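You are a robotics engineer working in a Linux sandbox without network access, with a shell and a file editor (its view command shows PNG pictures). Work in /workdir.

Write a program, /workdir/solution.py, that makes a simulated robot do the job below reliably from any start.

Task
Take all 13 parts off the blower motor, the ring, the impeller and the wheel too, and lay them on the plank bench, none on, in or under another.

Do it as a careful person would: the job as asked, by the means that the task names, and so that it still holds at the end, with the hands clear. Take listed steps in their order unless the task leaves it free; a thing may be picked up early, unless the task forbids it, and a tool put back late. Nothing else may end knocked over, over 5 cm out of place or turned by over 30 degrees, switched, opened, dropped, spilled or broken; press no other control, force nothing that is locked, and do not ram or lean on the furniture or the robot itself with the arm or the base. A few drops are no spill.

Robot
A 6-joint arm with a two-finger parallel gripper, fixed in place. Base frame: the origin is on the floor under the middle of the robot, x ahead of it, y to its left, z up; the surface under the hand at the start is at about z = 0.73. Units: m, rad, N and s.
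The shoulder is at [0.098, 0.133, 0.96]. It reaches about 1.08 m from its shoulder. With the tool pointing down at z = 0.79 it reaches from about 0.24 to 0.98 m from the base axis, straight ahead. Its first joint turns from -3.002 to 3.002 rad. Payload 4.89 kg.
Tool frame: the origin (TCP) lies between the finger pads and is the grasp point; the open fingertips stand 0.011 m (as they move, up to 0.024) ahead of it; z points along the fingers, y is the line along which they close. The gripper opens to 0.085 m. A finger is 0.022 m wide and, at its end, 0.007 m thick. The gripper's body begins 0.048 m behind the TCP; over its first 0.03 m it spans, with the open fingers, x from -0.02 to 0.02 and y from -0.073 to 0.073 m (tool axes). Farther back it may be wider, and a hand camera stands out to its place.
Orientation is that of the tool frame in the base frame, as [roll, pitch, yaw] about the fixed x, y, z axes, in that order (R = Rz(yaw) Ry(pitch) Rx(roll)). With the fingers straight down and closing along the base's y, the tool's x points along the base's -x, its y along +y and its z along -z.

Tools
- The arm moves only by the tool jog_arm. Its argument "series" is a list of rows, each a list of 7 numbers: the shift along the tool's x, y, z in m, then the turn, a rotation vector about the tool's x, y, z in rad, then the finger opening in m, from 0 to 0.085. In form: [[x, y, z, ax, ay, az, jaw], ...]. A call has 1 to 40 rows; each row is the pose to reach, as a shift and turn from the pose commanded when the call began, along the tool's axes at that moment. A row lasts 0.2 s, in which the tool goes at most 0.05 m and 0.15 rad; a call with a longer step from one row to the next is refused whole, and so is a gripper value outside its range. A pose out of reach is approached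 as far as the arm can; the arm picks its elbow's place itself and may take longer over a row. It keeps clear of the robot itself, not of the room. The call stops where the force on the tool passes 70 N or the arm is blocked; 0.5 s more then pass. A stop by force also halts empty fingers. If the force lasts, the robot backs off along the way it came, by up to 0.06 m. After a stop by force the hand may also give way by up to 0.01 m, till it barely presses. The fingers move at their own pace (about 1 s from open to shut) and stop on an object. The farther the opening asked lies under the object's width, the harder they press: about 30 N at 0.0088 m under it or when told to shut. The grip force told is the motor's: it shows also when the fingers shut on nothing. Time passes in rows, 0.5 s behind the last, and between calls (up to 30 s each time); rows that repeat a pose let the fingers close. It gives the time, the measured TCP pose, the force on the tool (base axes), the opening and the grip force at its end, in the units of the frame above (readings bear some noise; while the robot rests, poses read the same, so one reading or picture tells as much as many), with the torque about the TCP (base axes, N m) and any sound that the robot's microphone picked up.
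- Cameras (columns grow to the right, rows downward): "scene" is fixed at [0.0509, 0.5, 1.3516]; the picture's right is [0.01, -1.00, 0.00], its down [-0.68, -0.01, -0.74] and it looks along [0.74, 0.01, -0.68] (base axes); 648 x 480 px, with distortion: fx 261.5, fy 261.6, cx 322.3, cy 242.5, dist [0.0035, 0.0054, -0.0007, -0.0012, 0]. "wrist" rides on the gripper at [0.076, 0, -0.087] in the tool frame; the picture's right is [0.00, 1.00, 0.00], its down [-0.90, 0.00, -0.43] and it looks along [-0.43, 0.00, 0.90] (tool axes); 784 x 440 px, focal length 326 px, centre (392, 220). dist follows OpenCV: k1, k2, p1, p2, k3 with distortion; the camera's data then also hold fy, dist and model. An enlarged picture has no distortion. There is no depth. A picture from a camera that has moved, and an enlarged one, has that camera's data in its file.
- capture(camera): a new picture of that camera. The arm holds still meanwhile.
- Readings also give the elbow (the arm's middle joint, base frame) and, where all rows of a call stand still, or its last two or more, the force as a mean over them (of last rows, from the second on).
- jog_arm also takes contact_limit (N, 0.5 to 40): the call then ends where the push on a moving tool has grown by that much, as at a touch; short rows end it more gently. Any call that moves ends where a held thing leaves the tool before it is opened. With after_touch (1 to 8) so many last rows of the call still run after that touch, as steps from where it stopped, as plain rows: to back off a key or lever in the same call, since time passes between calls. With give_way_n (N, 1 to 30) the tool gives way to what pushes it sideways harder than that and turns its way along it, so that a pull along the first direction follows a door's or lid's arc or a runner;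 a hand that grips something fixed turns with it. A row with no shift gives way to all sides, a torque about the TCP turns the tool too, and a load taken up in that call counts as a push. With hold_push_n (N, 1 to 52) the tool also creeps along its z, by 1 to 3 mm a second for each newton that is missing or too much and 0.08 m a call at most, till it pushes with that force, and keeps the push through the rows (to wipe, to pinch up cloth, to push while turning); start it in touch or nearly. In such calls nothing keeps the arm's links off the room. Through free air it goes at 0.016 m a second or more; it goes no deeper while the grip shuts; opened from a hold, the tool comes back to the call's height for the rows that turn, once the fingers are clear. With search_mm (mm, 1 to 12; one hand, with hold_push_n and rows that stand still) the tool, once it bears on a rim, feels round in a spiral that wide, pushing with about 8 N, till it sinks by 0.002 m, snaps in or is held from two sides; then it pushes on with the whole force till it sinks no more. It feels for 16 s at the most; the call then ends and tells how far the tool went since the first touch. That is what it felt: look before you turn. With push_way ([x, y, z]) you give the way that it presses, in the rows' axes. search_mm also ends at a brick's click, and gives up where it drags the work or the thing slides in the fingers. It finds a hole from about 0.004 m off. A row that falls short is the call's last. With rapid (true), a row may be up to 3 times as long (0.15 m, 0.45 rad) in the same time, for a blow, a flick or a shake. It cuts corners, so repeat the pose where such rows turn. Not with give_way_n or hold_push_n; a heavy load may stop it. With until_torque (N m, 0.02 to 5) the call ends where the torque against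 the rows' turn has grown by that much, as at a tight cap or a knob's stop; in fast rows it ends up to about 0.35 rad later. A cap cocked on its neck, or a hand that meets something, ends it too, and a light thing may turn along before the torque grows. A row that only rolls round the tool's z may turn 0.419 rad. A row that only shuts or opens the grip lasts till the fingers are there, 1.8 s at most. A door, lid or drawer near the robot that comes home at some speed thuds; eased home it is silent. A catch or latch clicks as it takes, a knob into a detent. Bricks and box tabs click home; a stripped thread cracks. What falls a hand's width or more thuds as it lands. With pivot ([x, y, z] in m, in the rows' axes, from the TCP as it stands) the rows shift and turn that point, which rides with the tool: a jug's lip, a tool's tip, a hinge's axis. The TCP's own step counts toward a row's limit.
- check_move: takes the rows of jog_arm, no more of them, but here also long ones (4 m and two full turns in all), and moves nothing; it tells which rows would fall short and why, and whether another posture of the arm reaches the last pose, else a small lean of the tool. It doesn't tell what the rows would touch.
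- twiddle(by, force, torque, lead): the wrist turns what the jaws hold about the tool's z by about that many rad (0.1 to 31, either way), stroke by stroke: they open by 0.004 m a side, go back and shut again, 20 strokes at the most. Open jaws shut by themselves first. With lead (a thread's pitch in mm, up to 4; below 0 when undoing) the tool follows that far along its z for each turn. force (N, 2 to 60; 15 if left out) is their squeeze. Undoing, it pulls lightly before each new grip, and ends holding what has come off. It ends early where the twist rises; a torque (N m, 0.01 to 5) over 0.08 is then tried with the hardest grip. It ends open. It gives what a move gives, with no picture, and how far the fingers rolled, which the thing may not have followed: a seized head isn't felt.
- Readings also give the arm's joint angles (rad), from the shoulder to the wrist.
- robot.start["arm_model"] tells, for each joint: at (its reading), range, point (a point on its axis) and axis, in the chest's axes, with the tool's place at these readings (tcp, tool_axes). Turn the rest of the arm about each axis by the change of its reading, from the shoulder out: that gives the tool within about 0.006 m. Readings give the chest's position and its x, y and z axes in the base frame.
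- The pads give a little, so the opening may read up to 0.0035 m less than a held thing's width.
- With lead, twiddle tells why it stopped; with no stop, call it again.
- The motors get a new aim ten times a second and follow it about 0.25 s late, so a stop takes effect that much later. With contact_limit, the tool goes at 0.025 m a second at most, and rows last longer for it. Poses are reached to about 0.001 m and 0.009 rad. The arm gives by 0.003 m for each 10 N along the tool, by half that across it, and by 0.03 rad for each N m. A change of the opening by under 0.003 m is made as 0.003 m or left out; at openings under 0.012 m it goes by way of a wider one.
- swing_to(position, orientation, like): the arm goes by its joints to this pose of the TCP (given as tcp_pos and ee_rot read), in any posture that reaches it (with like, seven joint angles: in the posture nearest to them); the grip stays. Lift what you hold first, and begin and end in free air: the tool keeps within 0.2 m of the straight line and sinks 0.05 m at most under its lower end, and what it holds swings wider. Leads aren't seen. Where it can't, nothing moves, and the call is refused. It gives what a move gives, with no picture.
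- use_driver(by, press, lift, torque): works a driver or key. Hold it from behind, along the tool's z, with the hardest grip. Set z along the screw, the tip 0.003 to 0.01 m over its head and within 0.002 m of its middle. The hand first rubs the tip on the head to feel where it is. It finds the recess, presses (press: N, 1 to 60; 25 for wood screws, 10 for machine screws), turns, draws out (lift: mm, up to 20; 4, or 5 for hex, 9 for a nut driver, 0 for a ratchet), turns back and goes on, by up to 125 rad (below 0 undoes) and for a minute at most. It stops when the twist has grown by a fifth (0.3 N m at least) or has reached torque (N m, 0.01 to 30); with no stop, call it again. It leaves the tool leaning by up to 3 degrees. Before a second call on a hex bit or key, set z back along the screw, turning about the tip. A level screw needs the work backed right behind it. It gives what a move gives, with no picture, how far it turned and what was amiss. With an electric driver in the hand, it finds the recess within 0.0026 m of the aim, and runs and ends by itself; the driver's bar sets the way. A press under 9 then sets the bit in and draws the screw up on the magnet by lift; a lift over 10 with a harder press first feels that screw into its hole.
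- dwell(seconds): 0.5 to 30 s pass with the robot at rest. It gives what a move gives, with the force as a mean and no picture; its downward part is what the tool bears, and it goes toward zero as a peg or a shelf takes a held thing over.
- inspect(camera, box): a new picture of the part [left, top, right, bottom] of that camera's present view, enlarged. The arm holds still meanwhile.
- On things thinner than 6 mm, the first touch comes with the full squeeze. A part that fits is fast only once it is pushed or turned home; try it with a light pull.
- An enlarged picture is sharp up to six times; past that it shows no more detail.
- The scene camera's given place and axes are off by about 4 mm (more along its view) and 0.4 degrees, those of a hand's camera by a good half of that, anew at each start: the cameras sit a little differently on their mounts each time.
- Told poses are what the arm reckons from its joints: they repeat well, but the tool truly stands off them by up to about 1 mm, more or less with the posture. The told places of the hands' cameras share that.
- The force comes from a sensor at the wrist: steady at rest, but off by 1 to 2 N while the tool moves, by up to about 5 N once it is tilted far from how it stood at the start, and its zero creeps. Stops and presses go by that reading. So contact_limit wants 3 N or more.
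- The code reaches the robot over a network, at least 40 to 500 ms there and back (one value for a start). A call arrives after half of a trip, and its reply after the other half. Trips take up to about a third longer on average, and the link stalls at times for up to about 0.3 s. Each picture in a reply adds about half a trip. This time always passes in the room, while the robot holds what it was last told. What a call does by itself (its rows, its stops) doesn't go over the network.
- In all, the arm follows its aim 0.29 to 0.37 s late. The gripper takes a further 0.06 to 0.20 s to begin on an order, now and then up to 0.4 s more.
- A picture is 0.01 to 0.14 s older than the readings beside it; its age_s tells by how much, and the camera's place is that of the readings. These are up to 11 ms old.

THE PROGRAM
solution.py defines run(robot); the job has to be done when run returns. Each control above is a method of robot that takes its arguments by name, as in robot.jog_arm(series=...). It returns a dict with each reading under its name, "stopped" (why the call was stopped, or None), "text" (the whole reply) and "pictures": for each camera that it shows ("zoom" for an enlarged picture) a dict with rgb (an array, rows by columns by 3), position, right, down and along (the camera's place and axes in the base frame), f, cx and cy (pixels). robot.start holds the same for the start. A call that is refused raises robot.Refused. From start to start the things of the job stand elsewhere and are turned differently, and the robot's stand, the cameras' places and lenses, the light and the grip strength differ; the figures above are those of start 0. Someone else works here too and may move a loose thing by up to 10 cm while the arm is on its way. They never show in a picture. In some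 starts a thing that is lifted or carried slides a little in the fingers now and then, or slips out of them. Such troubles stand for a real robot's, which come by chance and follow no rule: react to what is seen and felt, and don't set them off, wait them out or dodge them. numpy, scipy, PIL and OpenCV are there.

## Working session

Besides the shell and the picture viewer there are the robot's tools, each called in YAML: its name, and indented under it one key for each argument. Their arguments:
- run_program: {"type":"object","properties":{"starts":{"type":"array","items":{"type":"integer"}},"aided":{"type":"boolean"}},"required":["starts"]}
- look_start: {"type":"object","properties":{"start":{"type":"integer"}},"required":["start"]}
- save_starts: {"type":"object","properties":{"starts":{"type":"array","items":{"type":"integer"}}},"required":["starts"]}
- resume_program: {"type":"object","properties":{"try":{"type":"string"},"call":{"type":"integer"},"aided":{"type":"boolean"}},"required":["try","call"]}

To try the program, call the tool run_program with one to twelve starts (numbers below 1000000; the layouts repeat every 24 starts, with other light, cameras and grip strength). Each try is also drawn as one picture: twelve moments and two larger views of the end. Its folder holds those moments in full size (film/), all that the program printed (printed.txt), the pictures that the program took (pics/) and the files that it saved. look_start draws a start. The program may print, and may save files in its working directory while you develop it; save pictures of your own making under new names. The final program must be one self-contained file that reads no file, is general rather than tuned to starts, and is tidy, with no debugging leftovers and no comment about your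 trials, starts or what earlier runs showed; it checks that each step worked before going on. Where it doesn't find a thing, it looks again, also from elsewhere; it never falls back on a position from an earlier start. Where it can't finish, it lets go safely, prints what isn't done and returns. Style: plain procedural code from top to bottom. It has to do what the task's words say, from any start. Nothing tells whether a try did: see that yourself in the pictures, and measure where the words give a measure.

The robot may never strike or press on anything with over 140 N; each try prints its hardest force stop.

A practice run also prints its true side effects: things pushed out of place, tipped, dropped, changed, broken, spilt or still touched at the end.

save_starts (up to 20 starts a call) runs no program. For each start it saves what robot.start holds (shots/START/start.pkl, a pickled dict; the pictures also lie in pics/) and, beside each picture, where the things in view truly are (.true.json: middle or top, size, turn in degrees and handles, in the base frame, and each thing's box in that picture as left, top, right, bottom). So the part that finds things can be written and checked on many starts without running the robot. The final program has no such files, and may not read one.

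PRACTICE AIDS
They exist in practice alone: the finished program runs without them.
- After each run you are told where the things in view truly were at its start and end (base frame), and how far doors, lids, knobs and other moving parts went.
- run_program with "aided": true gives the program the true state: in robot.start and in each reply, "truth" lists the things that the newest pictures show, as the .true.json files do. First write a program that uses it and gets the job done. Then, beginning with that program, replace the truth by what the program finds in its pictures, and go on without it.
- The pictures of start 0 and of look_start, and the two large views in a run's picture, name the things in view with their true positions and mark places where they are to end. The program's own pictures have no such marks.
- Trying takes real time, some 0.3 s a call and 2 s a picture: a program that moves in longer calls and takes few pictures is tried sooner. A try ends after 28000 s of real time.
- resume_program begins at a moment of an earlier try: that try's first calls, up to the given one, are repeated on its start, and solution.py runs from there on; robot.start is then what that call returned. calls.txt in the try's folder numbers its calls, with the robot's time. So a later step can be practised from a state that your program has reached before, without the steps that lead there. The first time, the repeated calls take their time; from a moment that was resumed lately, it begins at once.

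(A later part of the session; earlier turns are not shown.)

View /workdir/pics/a.png

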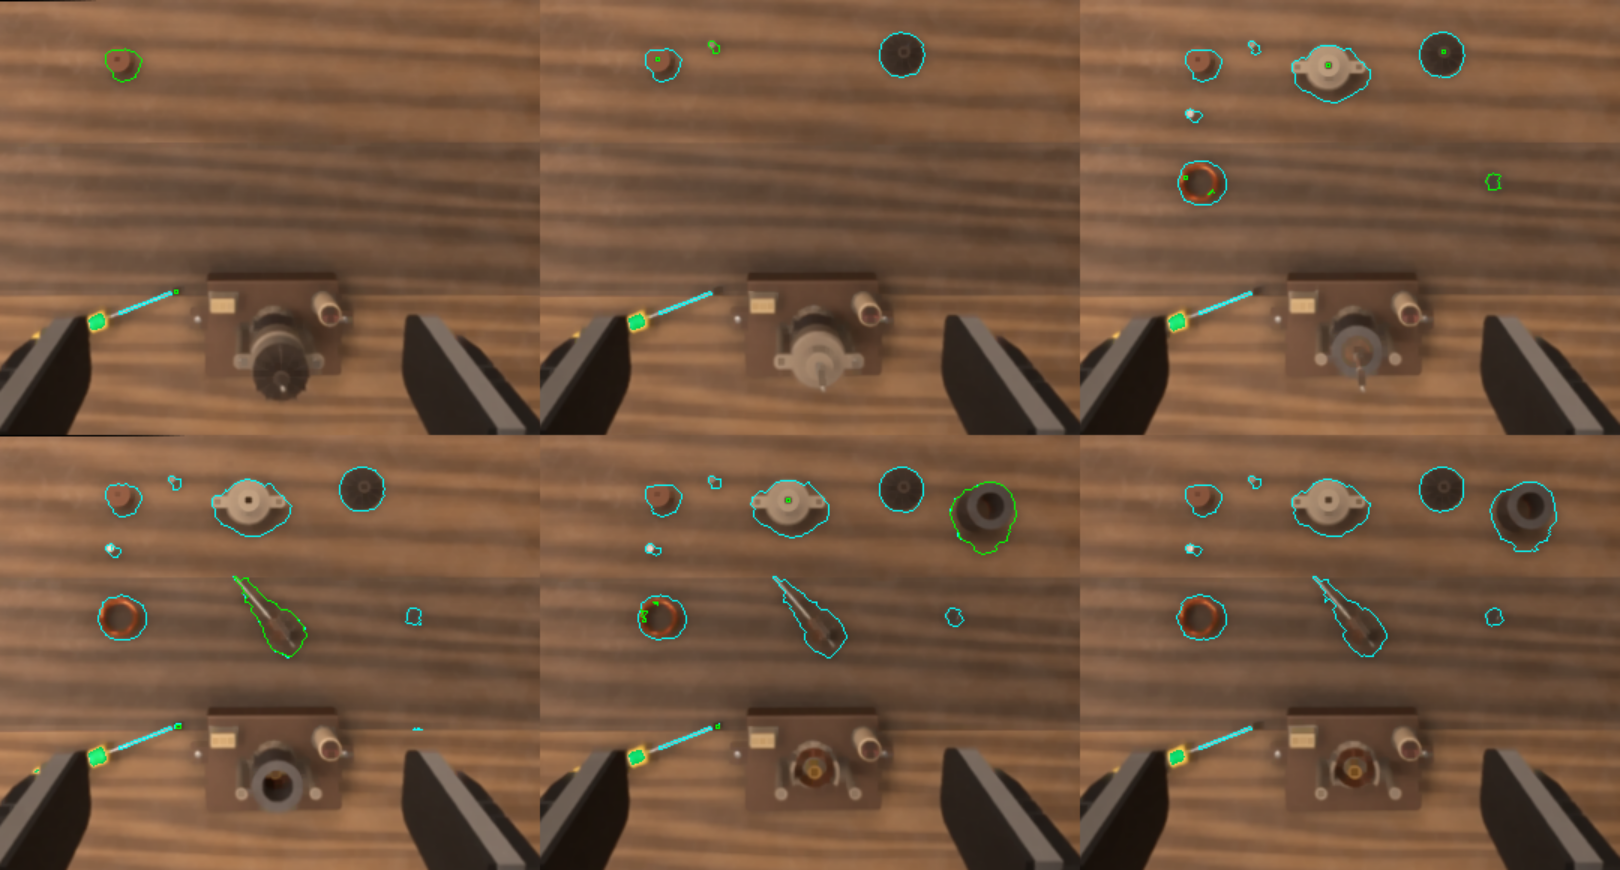

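```bash
cd /workdir; ls; ls dev runs; wc -l dev/*.py; cat dev/p1_core.py
```

```text
dev
mont.py
pics
runs
shots
solution.py
start0
summ.py
dev:
base.py
cam.py
e1.py
e2.py
e3.py
e4.py
e5.py
e6.py
e7.py
fit.py
fit2.py
log.py
p1_core.py
p2_bench.py
p3_take.py
p4_scan.py
p5_run.py
t1.py
t2.py
t3.py
t4.py
t5.py
t6.py
t7.py
t8.py
t9.py
x.py

runs:
002_start1
004_start9
005_start9
006_start9
007_start9
008_start9
009_start9
010_start9
011_start0
011_start1
011_start10
011_start11
011_start13
011_start14
011_start15
011_start19
011_start2
011_start5
011_start6
011_start8
012_start0
012_start1
012_start13
012_start14
012_start15
012_start20
012_start21
012_start31
013_start14
014_start14
015_start14
  111 dev/base.py
   16 dev/cam.py
   16 dev/e1.py
   11 dev/e2.py
   24 dev/e3.py
   37 dev/e4.py
   42 dev/e5.py
   31 dev/e6.py
   18 dev/e7.py
   49 dev/fit.py
   29 dev/fit2.py
   20 dev/log.py
  378 dev/p1_core.py
  124 dev/p2_bench.py
   95 dev/p3_take.py
  128 dev/p4_scan.py
   26 dev/p5_run.py
   16 dev/t1.py
   15 dev/t2.py
   20 dev/t3.py
   25 dev/t4.py
   43 dev/t5.py
   38 dev/t6.py
   29 dev/t7.py
   35 dev/t8.py
   14 dev/t9.py
   20 dev/x.py
 1410 total
"""Takes the 13 parts off the blower motor and lays them apart on the bench.

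Places on the motor are given in its own frame: the origin lies on the bench top under the shaft,
x points away from the side with the capacitor and the connector, y toward the capacitor, z up.
"""
from types import SimpleNamespace

import cv2
import numpy as np
from scipy import ndimage
from scipy.optimize import minimize
from scipy.sparse import coo_matrix
from scipy.sparse.csgraph import connected_components
from scipy.spatial import cKDTree
from scipy.spatial.transform import Rotation

BENCH_GUESS = 0.73
OPEN = 0.085
EYE = np.array([0.076, 0.0, -0.087])         # the wrist camera in the tool frame
SHOULDER_OFFSET = 0.133                      # the arm's plane passes this far left of the base axis
REACH = (0.33, 0.93)                         # radii at which parts are laid down
SHAFT_TOP = 0.167
QUARTER = np.pi / 2

# The open fingers in the wrist picture (left one; the right one is its mirror image).
FINGER_OUTLINE = np.array([(240, 256), (299, 256), (299, 320), (268, 420), (392, 420), (392, 440),
                           (0, 440), (0, 415), (55, 358), (140, 340), (215, 275)])
CLOSE_BOX = [182, 20, 602, 256]              # the part of the wrist picture that is free of fingers
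CLOSE_LEAN = 0.2                             # with this lean, that part looks straight down
FRONT_LEAN, REAR_LEAN = 0.2, -0.25           # leans for the views of the bench before and behind the motor

SCAN_HEIGHT = 0.35                           # of the camera above the bench, for close pictures
CELL = 0.002                                 # of the maps of the bench
GAP = 0.04                                   # left between parts on the bench
SLACK = 0.016                                # a held part may slide this far without catching on anything
GATE = (-0.13, 0.0, 0.0)                     # parts leave the motor by this place
ROTOR_ROOM = [(-0.06, 0, 0.055), (0, 0, 0.05), (0.06, 0, 0.05), (0.12, 0, 0.02)]
ROTOR_LEAN = -0.7                            # the hand's lean that lets it lay the rotor on its side
STROKE = 0.75                                # the fingers turn a screw from this angle on one side to the other


def solid(top, radius=0.0, place=(0, 0), half=(0, 0), bore=0.0):
    """An upright block: all within radius of a rectangle with these half sides, less a bore."""
    return SimpleNamespace(top=top, radius=radius, place=place, half=half, bore=bore)


def part(name, foot, radius, solids, clear, tips, width, opening, yaw=QUARTER):
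    """A part in its seat, the height that its foot has to pass, and how the fingers take it."""
    return SimpleNamespace(name=name, foot=foot, radius=radius, solids=solids, place=solids[0].place, top=solids[0].top,
                           clear=clear, tips=tips, width=width, opening=opening, yaw=yaw)


CAPACITOR_AT, CONNECTOR_AT, POST_Y = (-0.034, 0.062), (-0.036, -0.062), 0.0393
FRAME = [solid(0.035, half=(0.059, 0.084)), solid(0.012, half=(0.011, 0.106)), solid(0.041, 0.031), solid(0.047, 0.0135),
         solid(0.043, 0.0175, CAPACITOR_AT), solid(0.043, 0, CONNECTOR_AT, (0.014, 0.02)),
         *[solid(0.11, 0.0068, (0, side * POST_Y)) for side in (-1, 1)],
         *[solid(0.062, 0.006, (0, side * 0.0275), (0.013, 0)) for side in (-1, 1)]]

WHEEL = part("belt wheel", 0.149, 0.017, [solid(0.165, 0.017)], clear=SHAFT_TOP, tips=0.151, width=0.034, opening=0.05)
IMPELLER = part("impeller", 0.135, 0.028, [solid(0.149, 0.028)],
                clear=SHAFT_TOP, tips=0.132, width=0.056, opening=0.072)
SCREWS = [part(f"{name} bell screw", 0.105, 0.0055, [solid(0.12, 0.0055, (0, side * POST_Y))],
               clear=0.116, tips=0.1167, width=0.0104, opening=0.016) for name, side in (("right", -1), ("left", 1))]
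BELL = part("end bell", 0.095, 0.048, [solid(0.127, 0.015), solid(0.116, 0.031), solid(0.116, half=(0.008, 0.0475))],
            clear=SHAFT_TOP, tips=0.102, width=0.062, opening=0.078)
COPPER_RING = part("copper wire ring", 0.095, 0.0265, [solid(0.108, 0.0265)],
                   clear=SHAFT_TOP, tips=0.0995, width=0.0524, opening=0.068)
BEARING = part("shaft bearing", 0.107, 0.011, [solid(0.114, 0.011)],
               clear=SHAFT_TOP, tips=0.103, width=0.022, opening=0.036)
ROTOR = part("rotor", 0.047, 0.016,
             [solid(SHAFT_TOP, 0.002), solid(0.135, 0.0038), solid(0.107, 0.005), solid(0.095, 0.016)],
             clear=0.095, tips=0.13, width=0.0076, opening=0.03, yaw=0.0)
STATOR = part("stator", 0.055, 0.029, [solid(0.095, 0.029, bore=0.017)],
              clear=0.062, tips=0.064, width=0.058, opening=0.076)
BURNT_RING = part("burnt wire ring", 0.041, 0.0235, [solid(0.054, 0.0235)],
                  clear=0.062, tips=0.0425, width=0.047, opening=0.066)
SLEEVE = part("bronze sleeve", 0.041, 0.009, [solid(0.061, 0.009)], clear=0.05, tips=0.049, width=0.018, opening=0.032)
CAPACITOR = part("capacitor", 0.035, 0.013, [solid(0.088, 0.01, CAPACITOR_AT), solid(0.079, 0.013, CAPACITOR_AT)],
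                 clear=0.043, tips=0.053, width=0.0256, opening=0.04, yaw=-0.9)
CONNECTOR = part("connector block", 0.035, 0.018, [solid(0.057, 0, CONNECTOR_AT, (0.009, 0.015))],
                 clear=0.043, tips=0.0445, width=0.018, opening=0.032)
PARTS = [WHEEL, IMPELLER, *SCREWS, BELL, COPPER_RING, BEARING, ROTOR, STATOR, BURNT_RING, SLEEVE, CAPACITOR, CONNECTOR]


# ---------------------------------------------------------------- moving the arm

def spin(angle):
    return Rotation.from_euler("z", angle).as_matrix()


def hand_axes(yaw, lean=0.0):
    """Fingers down, closing across the heading yaw; a positive lean swings them to the camera's side."""
    return spin(yaw) @ np.diag([-1.0, 1.0, -1.0]) @ Rotation.from_euler("y", lean).as_matrix()


def heading(axes):
    return np.arctan2(-axes[0, 1], axes[1, 1])


def wrap(angle, period=2 * np.pi):
    return (angle + period / 2) % period - period / 2


def bearing(point):
    return np.arctan2(point[1], point[0])


def within(point, radius):
    """The point, drawn in toward the base axis if it lies farther out than radius."""
    share = min(1.0, radius / np.hypot(point[0], point[1]))
    return np.asarray(point, float) * (share, share, 1)


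def neutral_yaw(point):
    """The heading at which the last joint stands in the middle of its range."""
    return bearing(point) - np.arcsin(SHOULDER_OFFSET / max(np.hypot(point[0], point[1]), 0.3))


def easy_yaw(yaw, point):
    """Of the two headings that close the fingers along the same line, the one nearer to neutral."""
    neutral = neutral_yaw(point)
    return neutral + wrap(yaw - neutral, np.pi)


def tip_ahead(opening):
    """How far the fingertips stand ahead of the TCP; the fingers swing on links 57.5 mm long."""
    return np.sqrt(0.0575 ** 2 - (0.037 - (OPEN - opening) / 2) ** 2) - 0.033


def turn_between(a, b):
    return Rotation.from_matrix(a.T @ b).as_rotvec()


def read(job, reply):
    job.at = np.array(reply["tcp_pos"], float)
    job.at_axes = Rotation.from_euler("xyz", reply["ee_rot"]).as_matrix()
    job.width = reply["grip_width"]
    job.force = np.array(reply["wrist_force"], float)


def leg(job, path, to=None, axes=None, jaw=None, step=0.045, turn=0.14, wait=0):
    """Extends a path, a list of (position, axes, opening), by a straight piece. None keeps a value."""
    start, start_axes, start_jaw = path[-1] if path else job.aim
    end = start if to is None else np.array([a if b is None else b for a, b in zip(start, to)], float)
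    swing = np.zeros(3) if axes is None else turn_between(start_axes, axes)
    count = int(np.ceil(max(1, np.linalg.norm(end - start) / step, np.linalg.norm(swing) / turn)))
    for share in np.arange(1, count + 1) / count:
        path.append((start + share * (end - start), start_axes @ Rotation.from_rotvec(share * swing).as_matrix(),
                     start_jaw if jaw is None else jaw))
    path.extend([path[-1]] * wait)
    return path


def aim_after_stop(job, path):
    """The commanded pose after a stop: the point of the path at which the tool stands."""
    best, least, earliest = (job.at, job.at_axes, path[-1][2]), 0.003, -5
    for (a, a_axes, _), (b, b_axes, jaw) in zip(path, path[1:]):
        share, earliest = np.clip((job.at - a) @ (b - a) / max((b - a) @ (b - a), 1e-12), earliest, 1), 0
        point = a + share * (b - a)
        axes = a_axes @ Rotation.from_rotvec(share * turn_between(a_axes, b_axes)).as_matrix()
        miss = np.linalg.norm(point - job.at) + 0.1 * np.linalg.norm(turn_between(axes, job.at_axes))
        if miss < least:
            best, least = (point, axes, jaw), miss
    return best


def follow(job, path, **limits):
    """Runs a path and tells whether the arm got to its end.

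    Rows count from the commanded pose, which is not told. job.aim keeps it, and is drawn toward
    the readings whenever the tool stands free.
    """
    for first in range(0, len(path), 40):
        piece = path[first:first + 40]
        start, start_axes, _ = job.aim
        rows = [[*map(float, start_axes.T @ (point - start)), *map(float, turn_between(start_axes, axes)), float(jaw)]
                for point, axes, jaw in piece]
        reply = job.robot.jog_arm(series=rows, **limits)
        read(job, reply)
        if reply["stopped"] or "out of reach" in reply["text"]:
            job.aim, job.readings = aim_after_stop(job, [job.aim] + piece), 2
            return False
        point, axes, jaw = piece[-1]
        if np.linalg.norm(job.force - job.idle_force) < 1.5:
            job.readings = min(job.readings + 1, 6)
            point = point + (job.at - point) / job.readings
            axes = axes @ Rotation.from_rotvec(turn_between(axes, job.at_axes) / job.readings).as_matrix()
        job.aim = (point, axes, jaw)
    return True


def move(job, to=None, axes=None, jaw=None, step=0.045, wait=0, **limits):
    return follow(job, leg(job, [], to, axes, jaw, step, wait=wait), **limits)


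def travel(job, to, axes, jaw=None):
    """Goes up, across above everything, and down to a pose. Turns go by way of the neutral heading."""
    start, start_axes, _ = job.aim
    height = max(job.safe_z, min(start[2], to[2]))
    path = leg(job, [], [None, None, height]) if start[2] < height - 0.001 else []
    over = np.array([to[0], to[1], max(height, to[2])])
    yaw_from = neutral_yaw(start) + wrap(heading(start_axes) - neutral_yaw(start))
    yaw_to = neutral_yaw(to) + wrap(heading(axes) - neutral_yaw(to))
    if abs(yaw_to - yaw_from) > 2.5:
        middle = (over + (path[-1][0] if path else start)) / 2
        leg(job, path, middle, hand_axes((yaw_from + yaw_to) / 2), jaw)
    leg(job, path, over, axes, jaw, wait=1)
    if to[2] < over[2] - 0.001:
        leg(job, path, to, step=0.035, wait=1)
    arrived = follow(job, path)
    if arrived:
        job.idle_force = job.force
    return arrived


def feel_down(job, z, limit=3.0, step=0.002):
    """Lowers the tool to z and tells whether it touched something on the way."""
    return not move(job, [None, None, z], step=step, contact_limit=limit)


# ---------------------------------------------------------------- pictures

def look_from(job, eye, axes, box=None):
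    """Brings the wrist camera to eye and takes a picture, with the camera's place corrected."""
    travel(job, np.asarray(eye) - axes @ EYE, axes, OPEN)
    if box is None:
        picture = dict(job.robot.capture(camera="wrist")["pictures"]["wrist"])
    else:
        picture = dict(job.robot.inspect(camera="wrist", box=box)["pictures"]["zoom"])
    picture["position"] = np.array(picture["position"], float) + job.at_axes @ job.eye_error
    picture["tool_axes"] = job.at_axes
    picture["log"] = np.log(picture["rgb"].astype(np.float32) + 8)
    picture["clear"] = np.ones(picture["rgb"].shape[:2], np.float32)
    if box is None:
        mirrored = FINGER_OUTLINE * (-1, 1) + (784, 0)
        cv2.fillPoly(picture["clear"], [FINGER_OUTLINE.astype(np.int32), mirrored.astype(np.int32)], 0.0)
    return picture


def project(picture, points):
    rays = np.asarray(points) - picture["position"]
    depth = np.maximum(rays @ picture["along"], 1e-3)
    return (np.float32(picture["cx"] + picture["f"] * (rays @ picture["right"]) / depth),
            np.float32(picture["cy"] + picture["f"] * (rays @ picture["down"]) / depth))


def sample(picture, image, points):
    """The values of an image of that picture at a 2-D array of points in the room."""
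    return cv2.remap(image, *project(picture, points), cv2.INTER_LINEAR, borderMode=cv2.BORDER_CONSTANT)


def blur(image, sigma):
    return cv2.GaussianBlur(image, (0, 0), sigma)


def level_grid(centre, half, cell, z):
    steps = np.arange(-half, half + cell / 2, cell)
    x, y = np.meshgrid(centre[0] + steps, centre[1] + steps, indexing="ij")
    return np.dstack([x, y, np.full_like(x, z)])


def ring_mean(image, cell, inner, outer):
    reach = int(np.ceil(outer / cell))
    radius = np.hypot(*np.mgrid[-reach:reach + 1, -reach:reach + 1]) * cell
    kernel = np.float32((radius >= inner) & (radius <= outer))
    return cv2.filter2D(image, -1, kernel / kernel.sum())


# ---------------------------------------------------------------- finding the motor

def circle_edge(x, y, z, radius, count):
    angles = np.arange(count) * 2 * np.pi / count
    normals = np.c_[np.cos(angles), np.sin(angles), np.zeros(count)]
    return np.c_[np.array([x, y, z]) + radius * normals, normals]


# Edges that show from above, as rows of point and normal.
AXIS_EDGES = np.vstack([circle_edge(0, 0, 0.165, 0.0169, 64), circle_edge(0, 0, SHAFT_TOP, 0.002, 12)])
SIDE_EDGES = np.vstack([circle_edge(-0.034, 0.062, 0.0772, 0.011, 32), circle_edge(-0.034, 0.062, 0.0762, 0.013, 24),
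                        circle_edge(0, 0.0393, 0.119, 0.0044, 20), circle_edge(0, -0.0393, 0.119, 0.0044, 20),
                        *[circle_edge(-0.036, y, 0.0567, 0.0031, 10) for y in (-0.053, -0.062, -0.071)]])


def wheel_candidates(picture):
    """Places where an evenly rust-red disc of the wheel's size shows at its height, the likeliest first."""
    cell = 0.002
    grid = level_grid(picture["position"], 0.6, cell, BENCH_GUESS + 0.165)
    seen = ndimage.minimum_filter(sample(picture, picture["clear"], grid), 21) > 0.99
    redness = sample(picture, picture["log"][..., 0] - picture["log"][..., 1], grid)
    disc = ring_mean(redness, cell, 0.005, 0.015)
    spread = np.sqrt(np.maximum(ring_mean(redness ** 2, cell, 0.005, 0.015) - disc ** 2, 0))
    around = np.sort([np.roll(disc, shift, (0, 1)) for shift in np.int32(circle_edge(0, 0, 0, 20, 8)[:, :2])], 0)[-3]
    score = np.where(seen, disc - 1.5 * spread - around, 0)
    peaks = np.argwhere((score == ndimage.maximum_filter(score, 31)) & (score > 0.04))
    return [grid[i, j] for i, j in sorted(peaks, key=lambda peak: -score[tuple(peak)])[:2]]


def edge_scores(picture, image, edges, poses, gap):
    """How well the edges show for each motor pose (x, y, z, yaw)."""
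    poses = np.atleast_2d(poses)
    turns = Rotation.from_euler("z", poses[:, 3:]).as_matrix().reshape(-1, 3, 3)
    points = np.einsum("pij,ej->pei", turns, edges[:, :3]) + poses[:, None, :3]
    normals = np.einsum("pij,ej->pei", turns, edges[:, 3:]) * gap
    change = sample(picture, image, points + normals) - sample(picture, image, points - normals)
    light = change.mean(-1)
    colour = ((change - light[..., None]) ** 2).sum(-1)
    return np.minimum((light ** 2 + 6 * colour) ** 0.25, 1.0).mean(-1)


def fit_motor(picture, guess):
    """The motor's pose (x, y, z, yaw) in a close picture from above, and the worse of its edges' scores."""
    rough = blur(picture["log"], 2.5)
    places = level_grid(guess, 0.025, 0.001, BENCH_GUESS).reshape(-1, 3)
    poses = np.c_[places, np.zeros(len(places))]
    pose = poses[np.argmax(edge_scores(picture, rough, AXIS_EDGES, poses, 0.001))]
    poses = np.array([pose + (0, 0, rise, yaw) for rise in np.arange(-0.012, 0.013, 0.004)
                      for yaw in np.arange(-np.pi, np.pi, 0.01)])
    pose = poses[np.argmax(edge_scores(picture, rough, SIDE_EDGES, poses, 0.001))]
    edges = np.vstack([AXIS_EDGES, SIDE_EDGES])
    unit = np.array([0.001, 0.001, 0.002, 0.01])
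    for image, gap in ((rough, 0.001), (blur(picture["log"], 1.1), 0.0004)):
        found = minimize(lambda v: -edge_scores(picture, image, edges, pose + v * unit, gap)[0], np.zeros(4),
                         method="Nelder-Mead", options={"initial_simplex": np.eye(5, 4, -1), "xatol": 0.02})
        pose = pose + found.x * unit
    return pose, min(edge_scores(picture, image, part, pose, gap)[0] for part in (AXIS_EDGES, SIDE_EDGES))


def locate_motor(job, guess):
    """Fits the motor from two opposite headings, which also tells how the camera sits, and feels its height."""
    poses, axes = [], []
    for side in (-QUARTER, QUARTER):
        eye = within((guess[0], guess[1], BENCH_GUESS + 0.35), 0.885)
        picture = look_from(job, eye, hand_axes(bearing(guess) + side, CLOSE_LEAN), CLOSE_BOX)
        pose, score = fit_motor(picture, guess)
        if score < 0.5:
            return False
        poses.append(pose)
        axes.append(picture["tool_axes"])
        guess = pose[:2]
    if np.linalg.norm(poses[0][:3] - poses[1][:3]) > 0.02 or abs(wrap(poses[0][3] - poses[1][3])) > 0.05:
        return False
    centre = (poses[0][:3] + poses[1][:3]) / 2
    top = centre[2] + SHAFT_TOP + tip_ahead(0.0)
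    travel(job, [centre[0], centre[1], top + 0.015], hand_axes(neutral_yaw(centre) + QUARTER), 0.0)
    if not feel_down(job, top - 0.015, step=0.001):
        return False
    centre[2] = job.at[2] - tip_ahead(0.0) - SHAFT_TOP
    job.origin, job.yaw = centre, poses[0][3] + wrap(poses[1][3] - poses[0][3]) / 2
    job.eye_error = np.mean([turn.T @ (centre - pose[:3]) for turn, pose in zip(axes, poses)], axis=0)
    return True


def find_motor(job):
    for radius in (0.63, 0.42):
        for angle in (0.55, 0.0, -0.55, 1.1, -1.1):
            eye = (radius * np.cos(angle), radius * np.sin(angle), BENCH_GUESS + 0.54)
            for guess in wheel_candidates(look_from(job, eye, hand_axes(angle, -0.15))):
                if REACH[0] < np.hypot(guess[0], guess[1]) < 0.98 and locate_motor(job, guess):
                    return True
    return False


def in_room(job, point):
    """A point of the motor's frame in the base frame."""
    return np.asarray(point, float) @ spin(job.yaw).T + job.origin


def in_motor(job, point):
    return (np.asarray(point, float) - job.origin) @ spin(job.yaw)


def new_job(robot):
    job = SimpleNamespace(robot=robot, readings=1, eye_error=np.zeros(3), safe_z=BENCH_GUESS + 0.23,
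                          seated=list(PARTS), filled=False)
    read(job, robot.start)
    job.aim = (job.at, job.at_axes, min(job.width, OPEN))
    job.idle_force = job.force
    return job
```

```bash
cd /workdir; cat dev/p2_bench.py; cat dev/p3_take.py
```

```text
# ---------------------------------------------------------------- watching the bench

def bench_view(job, lean):
    """The bench as seen from a fixed place in front of the motor, mapped onto job.grid."""
    picture = look_from(job, within(in_room(job, (-0.19, 0, 0.55)), 0.72), hand_axes(job.yaw, lean))
    without_gaps = cv2.morphologyEx(blur(picture["log"], 0.8), cv2.MORPH_CLOSE, np.ones((4, 4), np.uint8))
    return SimpleNamespace(picture=picture, seen=sample(picture, picture["clear"], job.grid) > 0.99,
                           colour=sample(picture, without_gaps, job.grid))


def distance_to(mask):
    return ndimage.distance_transform_edt(~mask) * CELL if mask.any() else np.ones(mask.shape)


def patches(mask, least):
    """The connected patches of a mask that have at least so many cells."""
    labels, _ = ndimage.label(mask, np.ones((3, 3)))
    return [labels == label for label, size in enumerate(np.bincount(labels.ravel())) if label and size >= least]


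def joined(job, masks):
    return np.any([np.zeros(job.grid.shape[:2], bool), *masks], axis=0)


def other_things(job, view):
    """Where the colour is far from that of most of the bench round the motor: tools, the floor."""
    distance = np.linalg.norm(job.grid - job.origin, axis=2)
    colours = view.colour[view.seen & (distance > 0.12) & (distance < 0.35)]
    usual = np.ones(len(colours), bool)
    for _ in range(5):
        mean = colours[usual].mean(0)
        whiten = np.linalg.cholesky(np.linalg.inv(np.cov(colours[usual].T) + 1e-5 * np.eye(3)))
        usual = np.linalg.norm((colours - mean) @ whiten, axis=1) < 3.5
    return joined(job, patches(view.seen & ~job.behind_motor & (np.linalg.norm((view.colour - mean) @ whiten, axis=2) > 7), 12))


def changes(job, before, after):
    """Where two views from the same place differ by more than a shift of a cell would explain."""
    seen, near = before.seen & after.seen, np.ones((3, 3), np.uint8)
    old, new = before.colour + np.median((after.colour - before.colour)[seen], axis=0), after.colour
    sizes = []
    for one, other in ((old, new), (new, old)):
        change = one - np.clip(one, cv2.erode(other, near), cv2.dilate(other, near))
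        light = change.mean(-1)
        sizes.append(np.sqrt(light ** 2 + 4 * ((change - light[..., None]) ** 2).sum(-1)))
    mask = ndimage.binary_closing(seen & (np.maximum(*sizes) > 0.14), iterations=2)
    return joined(job, patches(ndimage.binary_fill_holes(mask), 8))


def cell_values(job, image, points):
    """The values of a map of the bench at points in the room."""
    cells = np.int32(np.round((np.asarray(points)[..., :2] - job.grid[0, 0, :2]) / CELL))
    cells = np.clip(cells, 0, len(image) - 1)
    return image[cells[..., 0], cells[..., 1]]


def map_bench(job):
    """Takes the views of the bench that later ones are compared with."""
    job.grid = level_grid(job.origin, 0.6, CELL, job.origin[2])
    x, y, _ = np.moveaxis(in_motor(job, job.grid), -1, 0)
    job.under_motor = (np.abs(x) < 0.06) & (np.abs(y) < 0.085) | (np.abs(x) < 0.012) & (np.abs(y) < 0.107)
    job.behind_motor = (x > -0.066) & (x < 0.14) & (np.abs(y) < 0.11)
    job.empty_rear = bench_view(job, REAR_LEAN)
    job.empty = job.view = bench_view(job, FRONT_LEAN)
    job.foreign = job.taken = other_things(job, job.empty)


def survey(job):
    """Looks at the bench again, and notes what is taken, and what of that is new since the last look."""
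    before, job.view = job.view, bench_view(job, FRONT_LEAN)
    job.taken_before, job.taken = job.taken, job.foreign | changes(job, job.empty, job.view) & ~job.behind_motor
    job.fresh = changes(job, before, job.view) & job.taken


def choose_spot(job, radius, discs, yaws, taken):
    """A free place and heading for a part, and whether it can be carried there low over the bench.

    discs (along the heading, across it, radius) is the room that the part and then the hand need.
    Far places are filled first, so the way to the others stays open.
    """
    room = distance_to(taken | job.under_motor)
    inside = distance_to(~job.empty.seen | job.foreign)
    spots = job.grid[::5, ::5].reshape(-1, 3)
    gate = in_room(job, GATE)
    away = np.linalg.norm(spots - gate, axis=1)
    usable = (away < 0.38) & (in_motor(job, spots)[:, 0] < 0) & (np.linalg.norm(spots - job.origin, axis=1) > 0.19)
    spots, away = spots[usable], away[usable]
    lanes = gate + np.linspace(0, 1, 35)[:, None, None] * (spots - gate)
    open_lane = cell_values(job, distance_to(taken & ~job.under_motor), lanes).min(0) > radius + 0.015
    best, best_score = None, -np.inf
    for yaw in yaws:
        centres = [spots + spin(yaw) @ (along, across, 0) for along, across, _ in discs]
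        spare = np.min([cell_values(job, room, centre) - disc[2] for centre, disc in zip(centres, discs)], axis=0)
        reach = np.linalg.norm(np.array(centres)[..., :2], axis=2)
        on_bench = cell_values(job, inside, centres[0]) > max(discs[0][2], 0.06)
        score = np.where((reach.min(0) > REACH[0]) & (reach.max(0) < REACH[1]) & on_bench & (spare > -0.02),
                         open_lane - np.abs(away - 0.29) + 100 * np.minimum(spare, 0), -np.inf)
        if len(score) and score.max() > best_score + 0.01:
            index = np.argmax(score)
            best, best_score = SimpleNamespace(at=spots[index], yaw=yaw, low=open_lane[index]), score[index]
    return best


def covered(job, spot, discs):
    """The cells of the bench under discs laid out at a spot."""
    return np.any([np.linalg.norm(job.grid - spot.at - spin(spot.yaw) @ (along, across, 0), axis=2) < radius
                   for along, across, radius in discs], axis=0)


def plan_spot(job, grasp):
    """The place for what the grasp takes. The rotor needs the most room, so a place is kept for it."""
    taken = job.taken | job.filled
    if ROTOR in job.seated:
        spot = choose_spot(job, 0.02, ROTOR_ROOM, [job.yaw], taken)
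        if grasp.lean:
            return spot
        if spot:
            taken = taken | covered(job, spot, [(along, 0, 0.02) for along in np.arange(-0.08, 0.1, 0.02)])
    side = grasp.opening / 2 + 0.015
    discs = [(0, 0, grasp.radius + GAP), (0, side, 0.025), (0, -side, 0.025)]
    yaws = [easy_yaw(grasp.yaw + turn, job.origin) for turn in (0, QUARTER, QUARTER / 2, -QUARTER / 2)]
    return choose_spot(job, grasp.radius, discs, yaws, taken)


# ---------------------------------------------------------------- taking a part off and laying it down

def seat_grasp(job, piece):
    """How to take a part from its seat. drop is the TCP's height above the part's foot."""
    tips = in_room(job, (*piece.place, piece.tips))
    lean = ROTOR_LEAN if piece is ROTOR else 0.0
    yaw = job.yaw if piece is ROTOR else easy_yaw(job.yaw + piece.yaw, tips)
    at = tips - hand_axes(yaw, lean)[:, 2] * (0.01 if piece is ROTOR else tip_ahead(piece.width))
    return SimpleNamespace(at=at, yaw=yaw, lean=lean, opening=piece.opening, width=piece.width, radius=piece.radius,
                           above=at[2] + piece.top - piece.tips + 0.008, drop=at[2] - job.origin[2] - piece.foot,
                           clear=job.origin[2] + piece.clear)


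def back_off(job, opening):
    """Opens the fingers and draws the hand straight up."""
    path = leg(job, [], jaw=min(opening, OPEN), wait=1)
    leg(job, path, [None, None, job.aim[0][2] + 0.03], step=0.01)
    follow(job, leg(job, path, [None, None, max(job.safe_z, path[-1][0][2])]))


def reach_down(job, grasp, yaw):
    """Brings the open fingers round the part, and tells whether nothing was in their way."""
    if not travel(job, [grasp.at[0], grasp.at[1], grasp.above], hand_axes(yaw, grasp.lean), grasp.opening):
        return False
    if feel_down(job, grasp.at[2], step=0.004):
        move(job, job.at + (0, 0, 0.0007))
    return job.at[2] < grasp.at[2] + 0.003


def take_hold(job, grasp):
    return (reach_down(job, grasp, grasp.yaw) and move(job, jaw=0.0)
            and 0.5 * grasp.width < job.width < grasp.width + 0.006)


def undo_screw(job, grasp):
    """Turns a screw out with the fingertips, and ends holding it once a light pull shows it free.

    The strokes are short so that the hand stays clear of the shaft.
    """
    back, forth = hand_axes(grasp.yaw - STROKE), hand_axes(grasp.yaw + STROKE)
    if not reach_down(job, grasp, grasp.yaw - STROKE):
        return False
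    height = job.aim[0][2]
    for strokes in [2, 20] + [2] * 12:
        path = leg(job, [], [job.at[0], job.at[1], height])
        for _ in range(strokes):
            leg(job, path, jaw=grasp.opening)
            leg(job, path, axes=back, turn=0.4, wait=1)
            leg(job, path, jaw=0.0)
            leg(job, path, axes=forth, turn=0.4, wait=1)
        if not follow(job, path) or abs(job.width - grasp.width) > 0.003:
            return False
        if move(job, [None, None, height + 0.006], step=0.001, wait=1, contact_limit=5) and job.at[2] > height + 0.004:
            grasp.yaw += STROKE
            return True
    return False


def still_held(job, grasp):
    move(job, wait=4)
    return job.width > 0.5 * grasp.width


def carry(job, grasp, spot):
    """Draws the held part clear, watching the force, and takes it low over the bench to above its spot."""
    if not move(job, [None, None, grasp.clear + SLACK + grasp.drop], step=0.01, contact_limit=12):
        return False
    path = []
    if cell_values(job, distance_to(job.under_motor), job.at) < grasp.radius + 0.03:
        leg(job, path, [*in_room(job, GATE)[:2], None], step=0.03)
    height = job.origin[2] + (0.009 if spot.low else 0.05) + SLACK
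    leg(job, path, [None, None, height + grasp.drop], step=0.03)
    if grasp.lean:
        leg(job, path, [*spot.at[:2], height + 0.035], hand_axes(spot.yaw, grasp.lean + QUARTER), step=0.03)
    else:
        leg(job, path, [*spot.at[:2], None], hand_axes(spot.yaw), step=0.03)
    return follow(job, leg(job, path, wait=1)) and job.width > 0.5 * grasp.width


def set_down(job, grasp):
    """Lowers the held part till it touches, and tells whether that was at the bench's height."""
    resting = job.origin[2] + (grasp.radius + 0.01 if grasp.lean else grasp.drop)
    touched = feel_down(job, resting - 0.015, limit=4.0)
    return touched and job.at[2] < resting + SLACK + 0.006 and still_held(job, grasp)


def move_to_bench(job, grasp, spot):
    """Takes the held part to its spot and lets go. Tells whether it got there in the fingers."""
    laid = carry(job, grasp, spot) and set_down(job, grasp)
    if not laid and still_held(job, grasp):
        feel_down(job, job.origin[2] + tip_ahead(job.width), limit=4.0)
    back_off(job, job.width + 0.014)
    return laid
```

```bash
cd /workdir; cat dev/p4_scan.py; cat dev/p5_run.py; cat dev/log.py
```

```text
# ---------------------------------------------------------------- parts that have slipped out

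def ground(job, points, margin):
    """The height in the room of the bench, or of the motor as it now is, within margin of these points."""
    flat = in_motor(job, points)[..., :2]
    height = np.zeros(flat.shape[:-1])
    for block in FRAME + [block for piece in job.seated for block in piece.solids]:
        away = np.linalg.norm(np.maximum(np.abs(flat - block.place) - block.half, 0), axis=-1)
        inside = (away <= block.radius + margin) & (away >= block.bore - margin)
        height = np.maximum(height, block.top * inside)
    return height + job.origin[2]


def vivid(picture):
    light = picture["log"].mean(-1, keepdims=True)
    return light + 2 * (picture["log"] - light)


def thin_edges(picture):
    """Edges well above the grain, less faint ones beside strong ones, which would take on their depth."""
    slopes = [cv2.Sobel(blur(vivid(picture), 1.3), -1, *order) for order in ((1, 0), (0, 1))]
    strength = np.hypot(*slopes).max(-1)
    scaled = [np.int16(np.clip(20 * slope / np.percentile(strength, 30), -9999, 9999)) for slope in slopes]
    return (cv2.Canny(*scaled, 50, 75, L2gradient=True) > 0) & (strength > 0.45 * ndimage.maximum_filter(strength, 19))


def match_costs(pictures, rays, heights):
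    """For each height and pixel of the first picture, how badly the other four agree with it.

    Of two opposite pictures the better counts, as the other may have the point hidden.
    """
    first, size = pictures[0], pictures[0]["rgb"].shape[1::-1]
    details = [blur(vivid(picture), 1.0) - blur(vivid(picture), 4.0) for picture in pictures]
    corners = np.array([(0, 0), (size[0] - 1, 0), (0, size[1] - 1), (size[0] - 1, size[1] - 1)])
    costs = []
    for z in heights:
        plane = first["position"] + rays[corners[:, 1], corners[:, 0]] * (z - first["position"][2])
        misses = []
        for picture, detail in zip(pictures[1:], details[1:]):
            warp = cv2.getPerspectiveTransform(np.c_[project(picture, plane)], np.float32(corners))
            miss = cv2.absdiff(cv2.warpPerspective(detail, warp, size), details[0])
            misses.append(blur(cv2.transform(miss, np.ones((1, 3))), 2.0))
        costs.append(np.minimum(misses[0], misses[2]) + np.minimum(misses[1], misses[3]))
    return np.array(costs)


def edge_points(job, pictures):
    """Points in the room on the edges that the first picture shows, found by stereo with the others."""
    first = pictures[0]
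    rows, columns = np.indices(first["rgb"].shape[:2])
    rays = (first["f"] * np.array(first["along"]) + (columns[..., None] - first["cx"]) * first["right"]
            + (rows[..., None] - first["cy"]) * first["down"])
    rays /= rays[..., 2:]
    heights = job.origin[2] + SCAN_HEIGHT - 1 / np.linspace(1 / (SCAN_HEIGHT + 0.012), 1 / (SCAN_HEIGHT - 0.19), 110)
    edge = thin_edges(first)
    costs = match_costs(pictures, rays, heights)
    grain, costs = np.median(costs.min(0)), costs[:, edge]
    best = np.clip(costs.argmin(0), 1, len(heights) - 2)
    below, least, above = (costs[best + step, np.arange(len(best))] for step in (-1, 0, 1))
    level = best + np.clip((below - above) / np.maximum(2 * (below - 2 * least + above), 1e-6), -0.5, 0.5)
    rival = np.where(np.abs(np.arange(len(heights))[:, None] - best) > 4, costs, np.inf).min(0)
    z = np.interp(level, np.arange(len(heights)), heights)
    points = first["position"] + rays[edge] * (z - first["position"][2])[:, None]
    return points[rival > 1.12 * least + 0.15 * grain]


def scan(job, centre):
    """Looks down on a place from five sides, and gives the points that stand above the bench and the motor."""
    eye = within((centre[0], centre[1], job.origin[2] + SCAN_HEIGHT), 0.9)
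    yaw = neutral_yaw(eye) + np.clip(wrap(job.yaw + np.pi - neutral_yaw(eye)), -2.65, 2.65)
    points = edge_points(job, [look_from(job, eye + spin(yaw) @ (x, y, 0), hand_axes(yaw, CLOSE_LEAN), CLOSE_BOX)
                               for x, y in ((0, 0), (0.04, 0), (0, 0.04), (-0.04, 0), (0, -0.04))])
    points = points[points[:, 2] > ground(job, points, 0.0025) + 0.004]
    return points[cKDTree(points).query_ball_point(points, 0.003, return_length=True) >= 6]


def heaps(job, points):
    """Sorts points into groups that lie together, the largest first."""
    pairs = cKDTree(points * (1, 1, 0.5)).query_pairs(0.018, output_type="ndarray")
    _, labels = connected_components(coo_matrix((np.ones(len(pairs)), pairs.T), shape=(len(points),) * 2))
    groups = [points[labels == label] for label in np.unique(labels)]
    return sorted([group for group in groups if len(group) >= 20], key=len, reverse=True)


def hand_underside(along, across, width, opening):
    """How far above the fingertips the hand's underside is, at places along and across its heading."""
    side = np.abs(across)
    palm = tip_ahead(width) + 0.048
    slope = 1.3 * np.maximum(side - opening / 2 - 0.008, 0)
    height = np.where((np.hypot(along, across) < 0.048) | ((np.abs(along + 0.07) < 0.03) & (side < 0.04)),
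                      palm + 0.025, np.inf)
    height = np.where((np.abs(along) < 0.021) & (side < 0.075),
                      np.where(side < width / 2, palm, np.maximum(slope, 0.036)), height)
    return np.where((np.abs(along) < 0.012) & (side > width / 2 - 0.002) & (side < 0.075), slope, height)


def loose_grasps(job, heap, others):
    """Ways to take a heap of points from above without meeting the motor or the other points, the best first."""
    low, high = np.percentile(heap, [1, 99], axis=0)
    middle = (low + high) / 2
    terrain = level_grid(middle, 0.11, CELL, 0).reshape(-1, 3)
    terrain[:, 2] = ground(job, terrain, 0.001)
    obstacles = np.vstack([terrain, others])
    grasps = []
    for yaw in neutral_yaw(middle) + np.arange(-2.6, 2.6, 0.1):
        own, around = heap @ spin(yaw), obstacles @ spin(yaw)
        for along in (np.percentile(own[:, 0], [1, 99]).mean(), np.median(own[:, 0])):
            strip = own[np.abs(own[:, 0] - along) < 0.011]
            if len(strip) < 12:
                continue
            sides = np.percentile(strip[:, 1], [1, 99], method="nearest")
            ends = [strip[np.abs(strip[:, 1] - side) < 0.003] for side in sides]
            tops = [np.percentile(end[:, 2], 80) for end in ends]
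            width = sides[1] - sides[0] + 0.001
            skew = sum(abs(end[:, 0].mean() - along) for end in ends) + abs(tops[0] - tops[1])
            for play in (0.016, 0.008):
                if width + play > OPEN:
                    continue
                under = hand_underside(around[:, 0] - along, around[:, 1] - sides.mean(), width, width + play)
                tips = max((around[:, 2] - under).max() + 0.001, min(tops) - 0.025, high[2] - 0.055)
                if tips < min(tops) - 0.002:
                    at = spin(yaw) @ (along, sides.mean(), tips + tip_ahead(width))
                    worth = min(min(tops) - tips, 0.012) + 0.3 * play - 0.7 * skew - 0.1 * width
                    grasps.append(SimpleNamespace(at=at, yaw=yaw, lean=0.0, width=width, opening=width + play,
                                                  above=at[2] + high[2] - tips + 0.015, worth=worth))
    return sorted(grasps, key=lambda grasp: -grasp.worth)


def run(robot):
    job = new_job(robot)
    if not find_motor(job):
        print("The motor was not found; no part is off.")
        return
    map_bench(job)
    for piece in PARTS:
        grasp = seat_grasp(job, piece)
        spot = plan_spot(job, grasp)
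        held = undo_screw(job, grasp) if piece in SCREWS else take_hold(job, grasp)
        if not held:
            back_off(job, grasp.opening)
            print("NOT HELD", piece.name)
            scan_pictures(job, job.origin)
            return
        laid = move_to_bench(job, grasp, spot)
        fresh = survey(job)
        print("PART", piece.name, laid, spot.at.round(3), spot.low, fresh.sum(), cell_values(job, distance_to(fresh), spot.at).round(3))
        job.seated.remove(piece)
        if not laid or SCAN_ALL:
            scan_pictures(job, job.origin)
        if not laid and not (fresh & (distance_to(job.under_motor) > 0.03)).sum() > 10:
            return
        job.filled = job.filled | covered(job, spot, [(0, 0, grasp.radius)])


# ---- dev logging
_run = run
_read = read
T = [0.0]
def read(job, reply):
    _read(job, reply)
    T[0] = reply.get("time_s", 0)
    if reply.get("stopped") or "out of reach" in reply.get("text", "") or "hud" in reply.get("text", ""):
        print("  %.0f stop" % T[0], np.round(job.at, 4), job.width, np.round(job.force, 1), (reply.get("stopped") or "")[8:75], "OOR" if "out of reach" in reply["text"] else "", "THUD" if "hud" in reply["text"] else "")
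def _wrap(name):
    f = globals()[name]
    def g(job, *a, **k):
        r = f(job, *a, **k)
        print("%.0f" % T[0], name, r if isinstance(r, (bool, np.bool_)) else "", np.round(job.at, 4), job.width, np.round(job.force, 1))
        return r
    globals()[name] = g
for _n in ("find_motor", "take_hold", "undo_screw", "carry", "set_down"):
    _wrap(_n)
```

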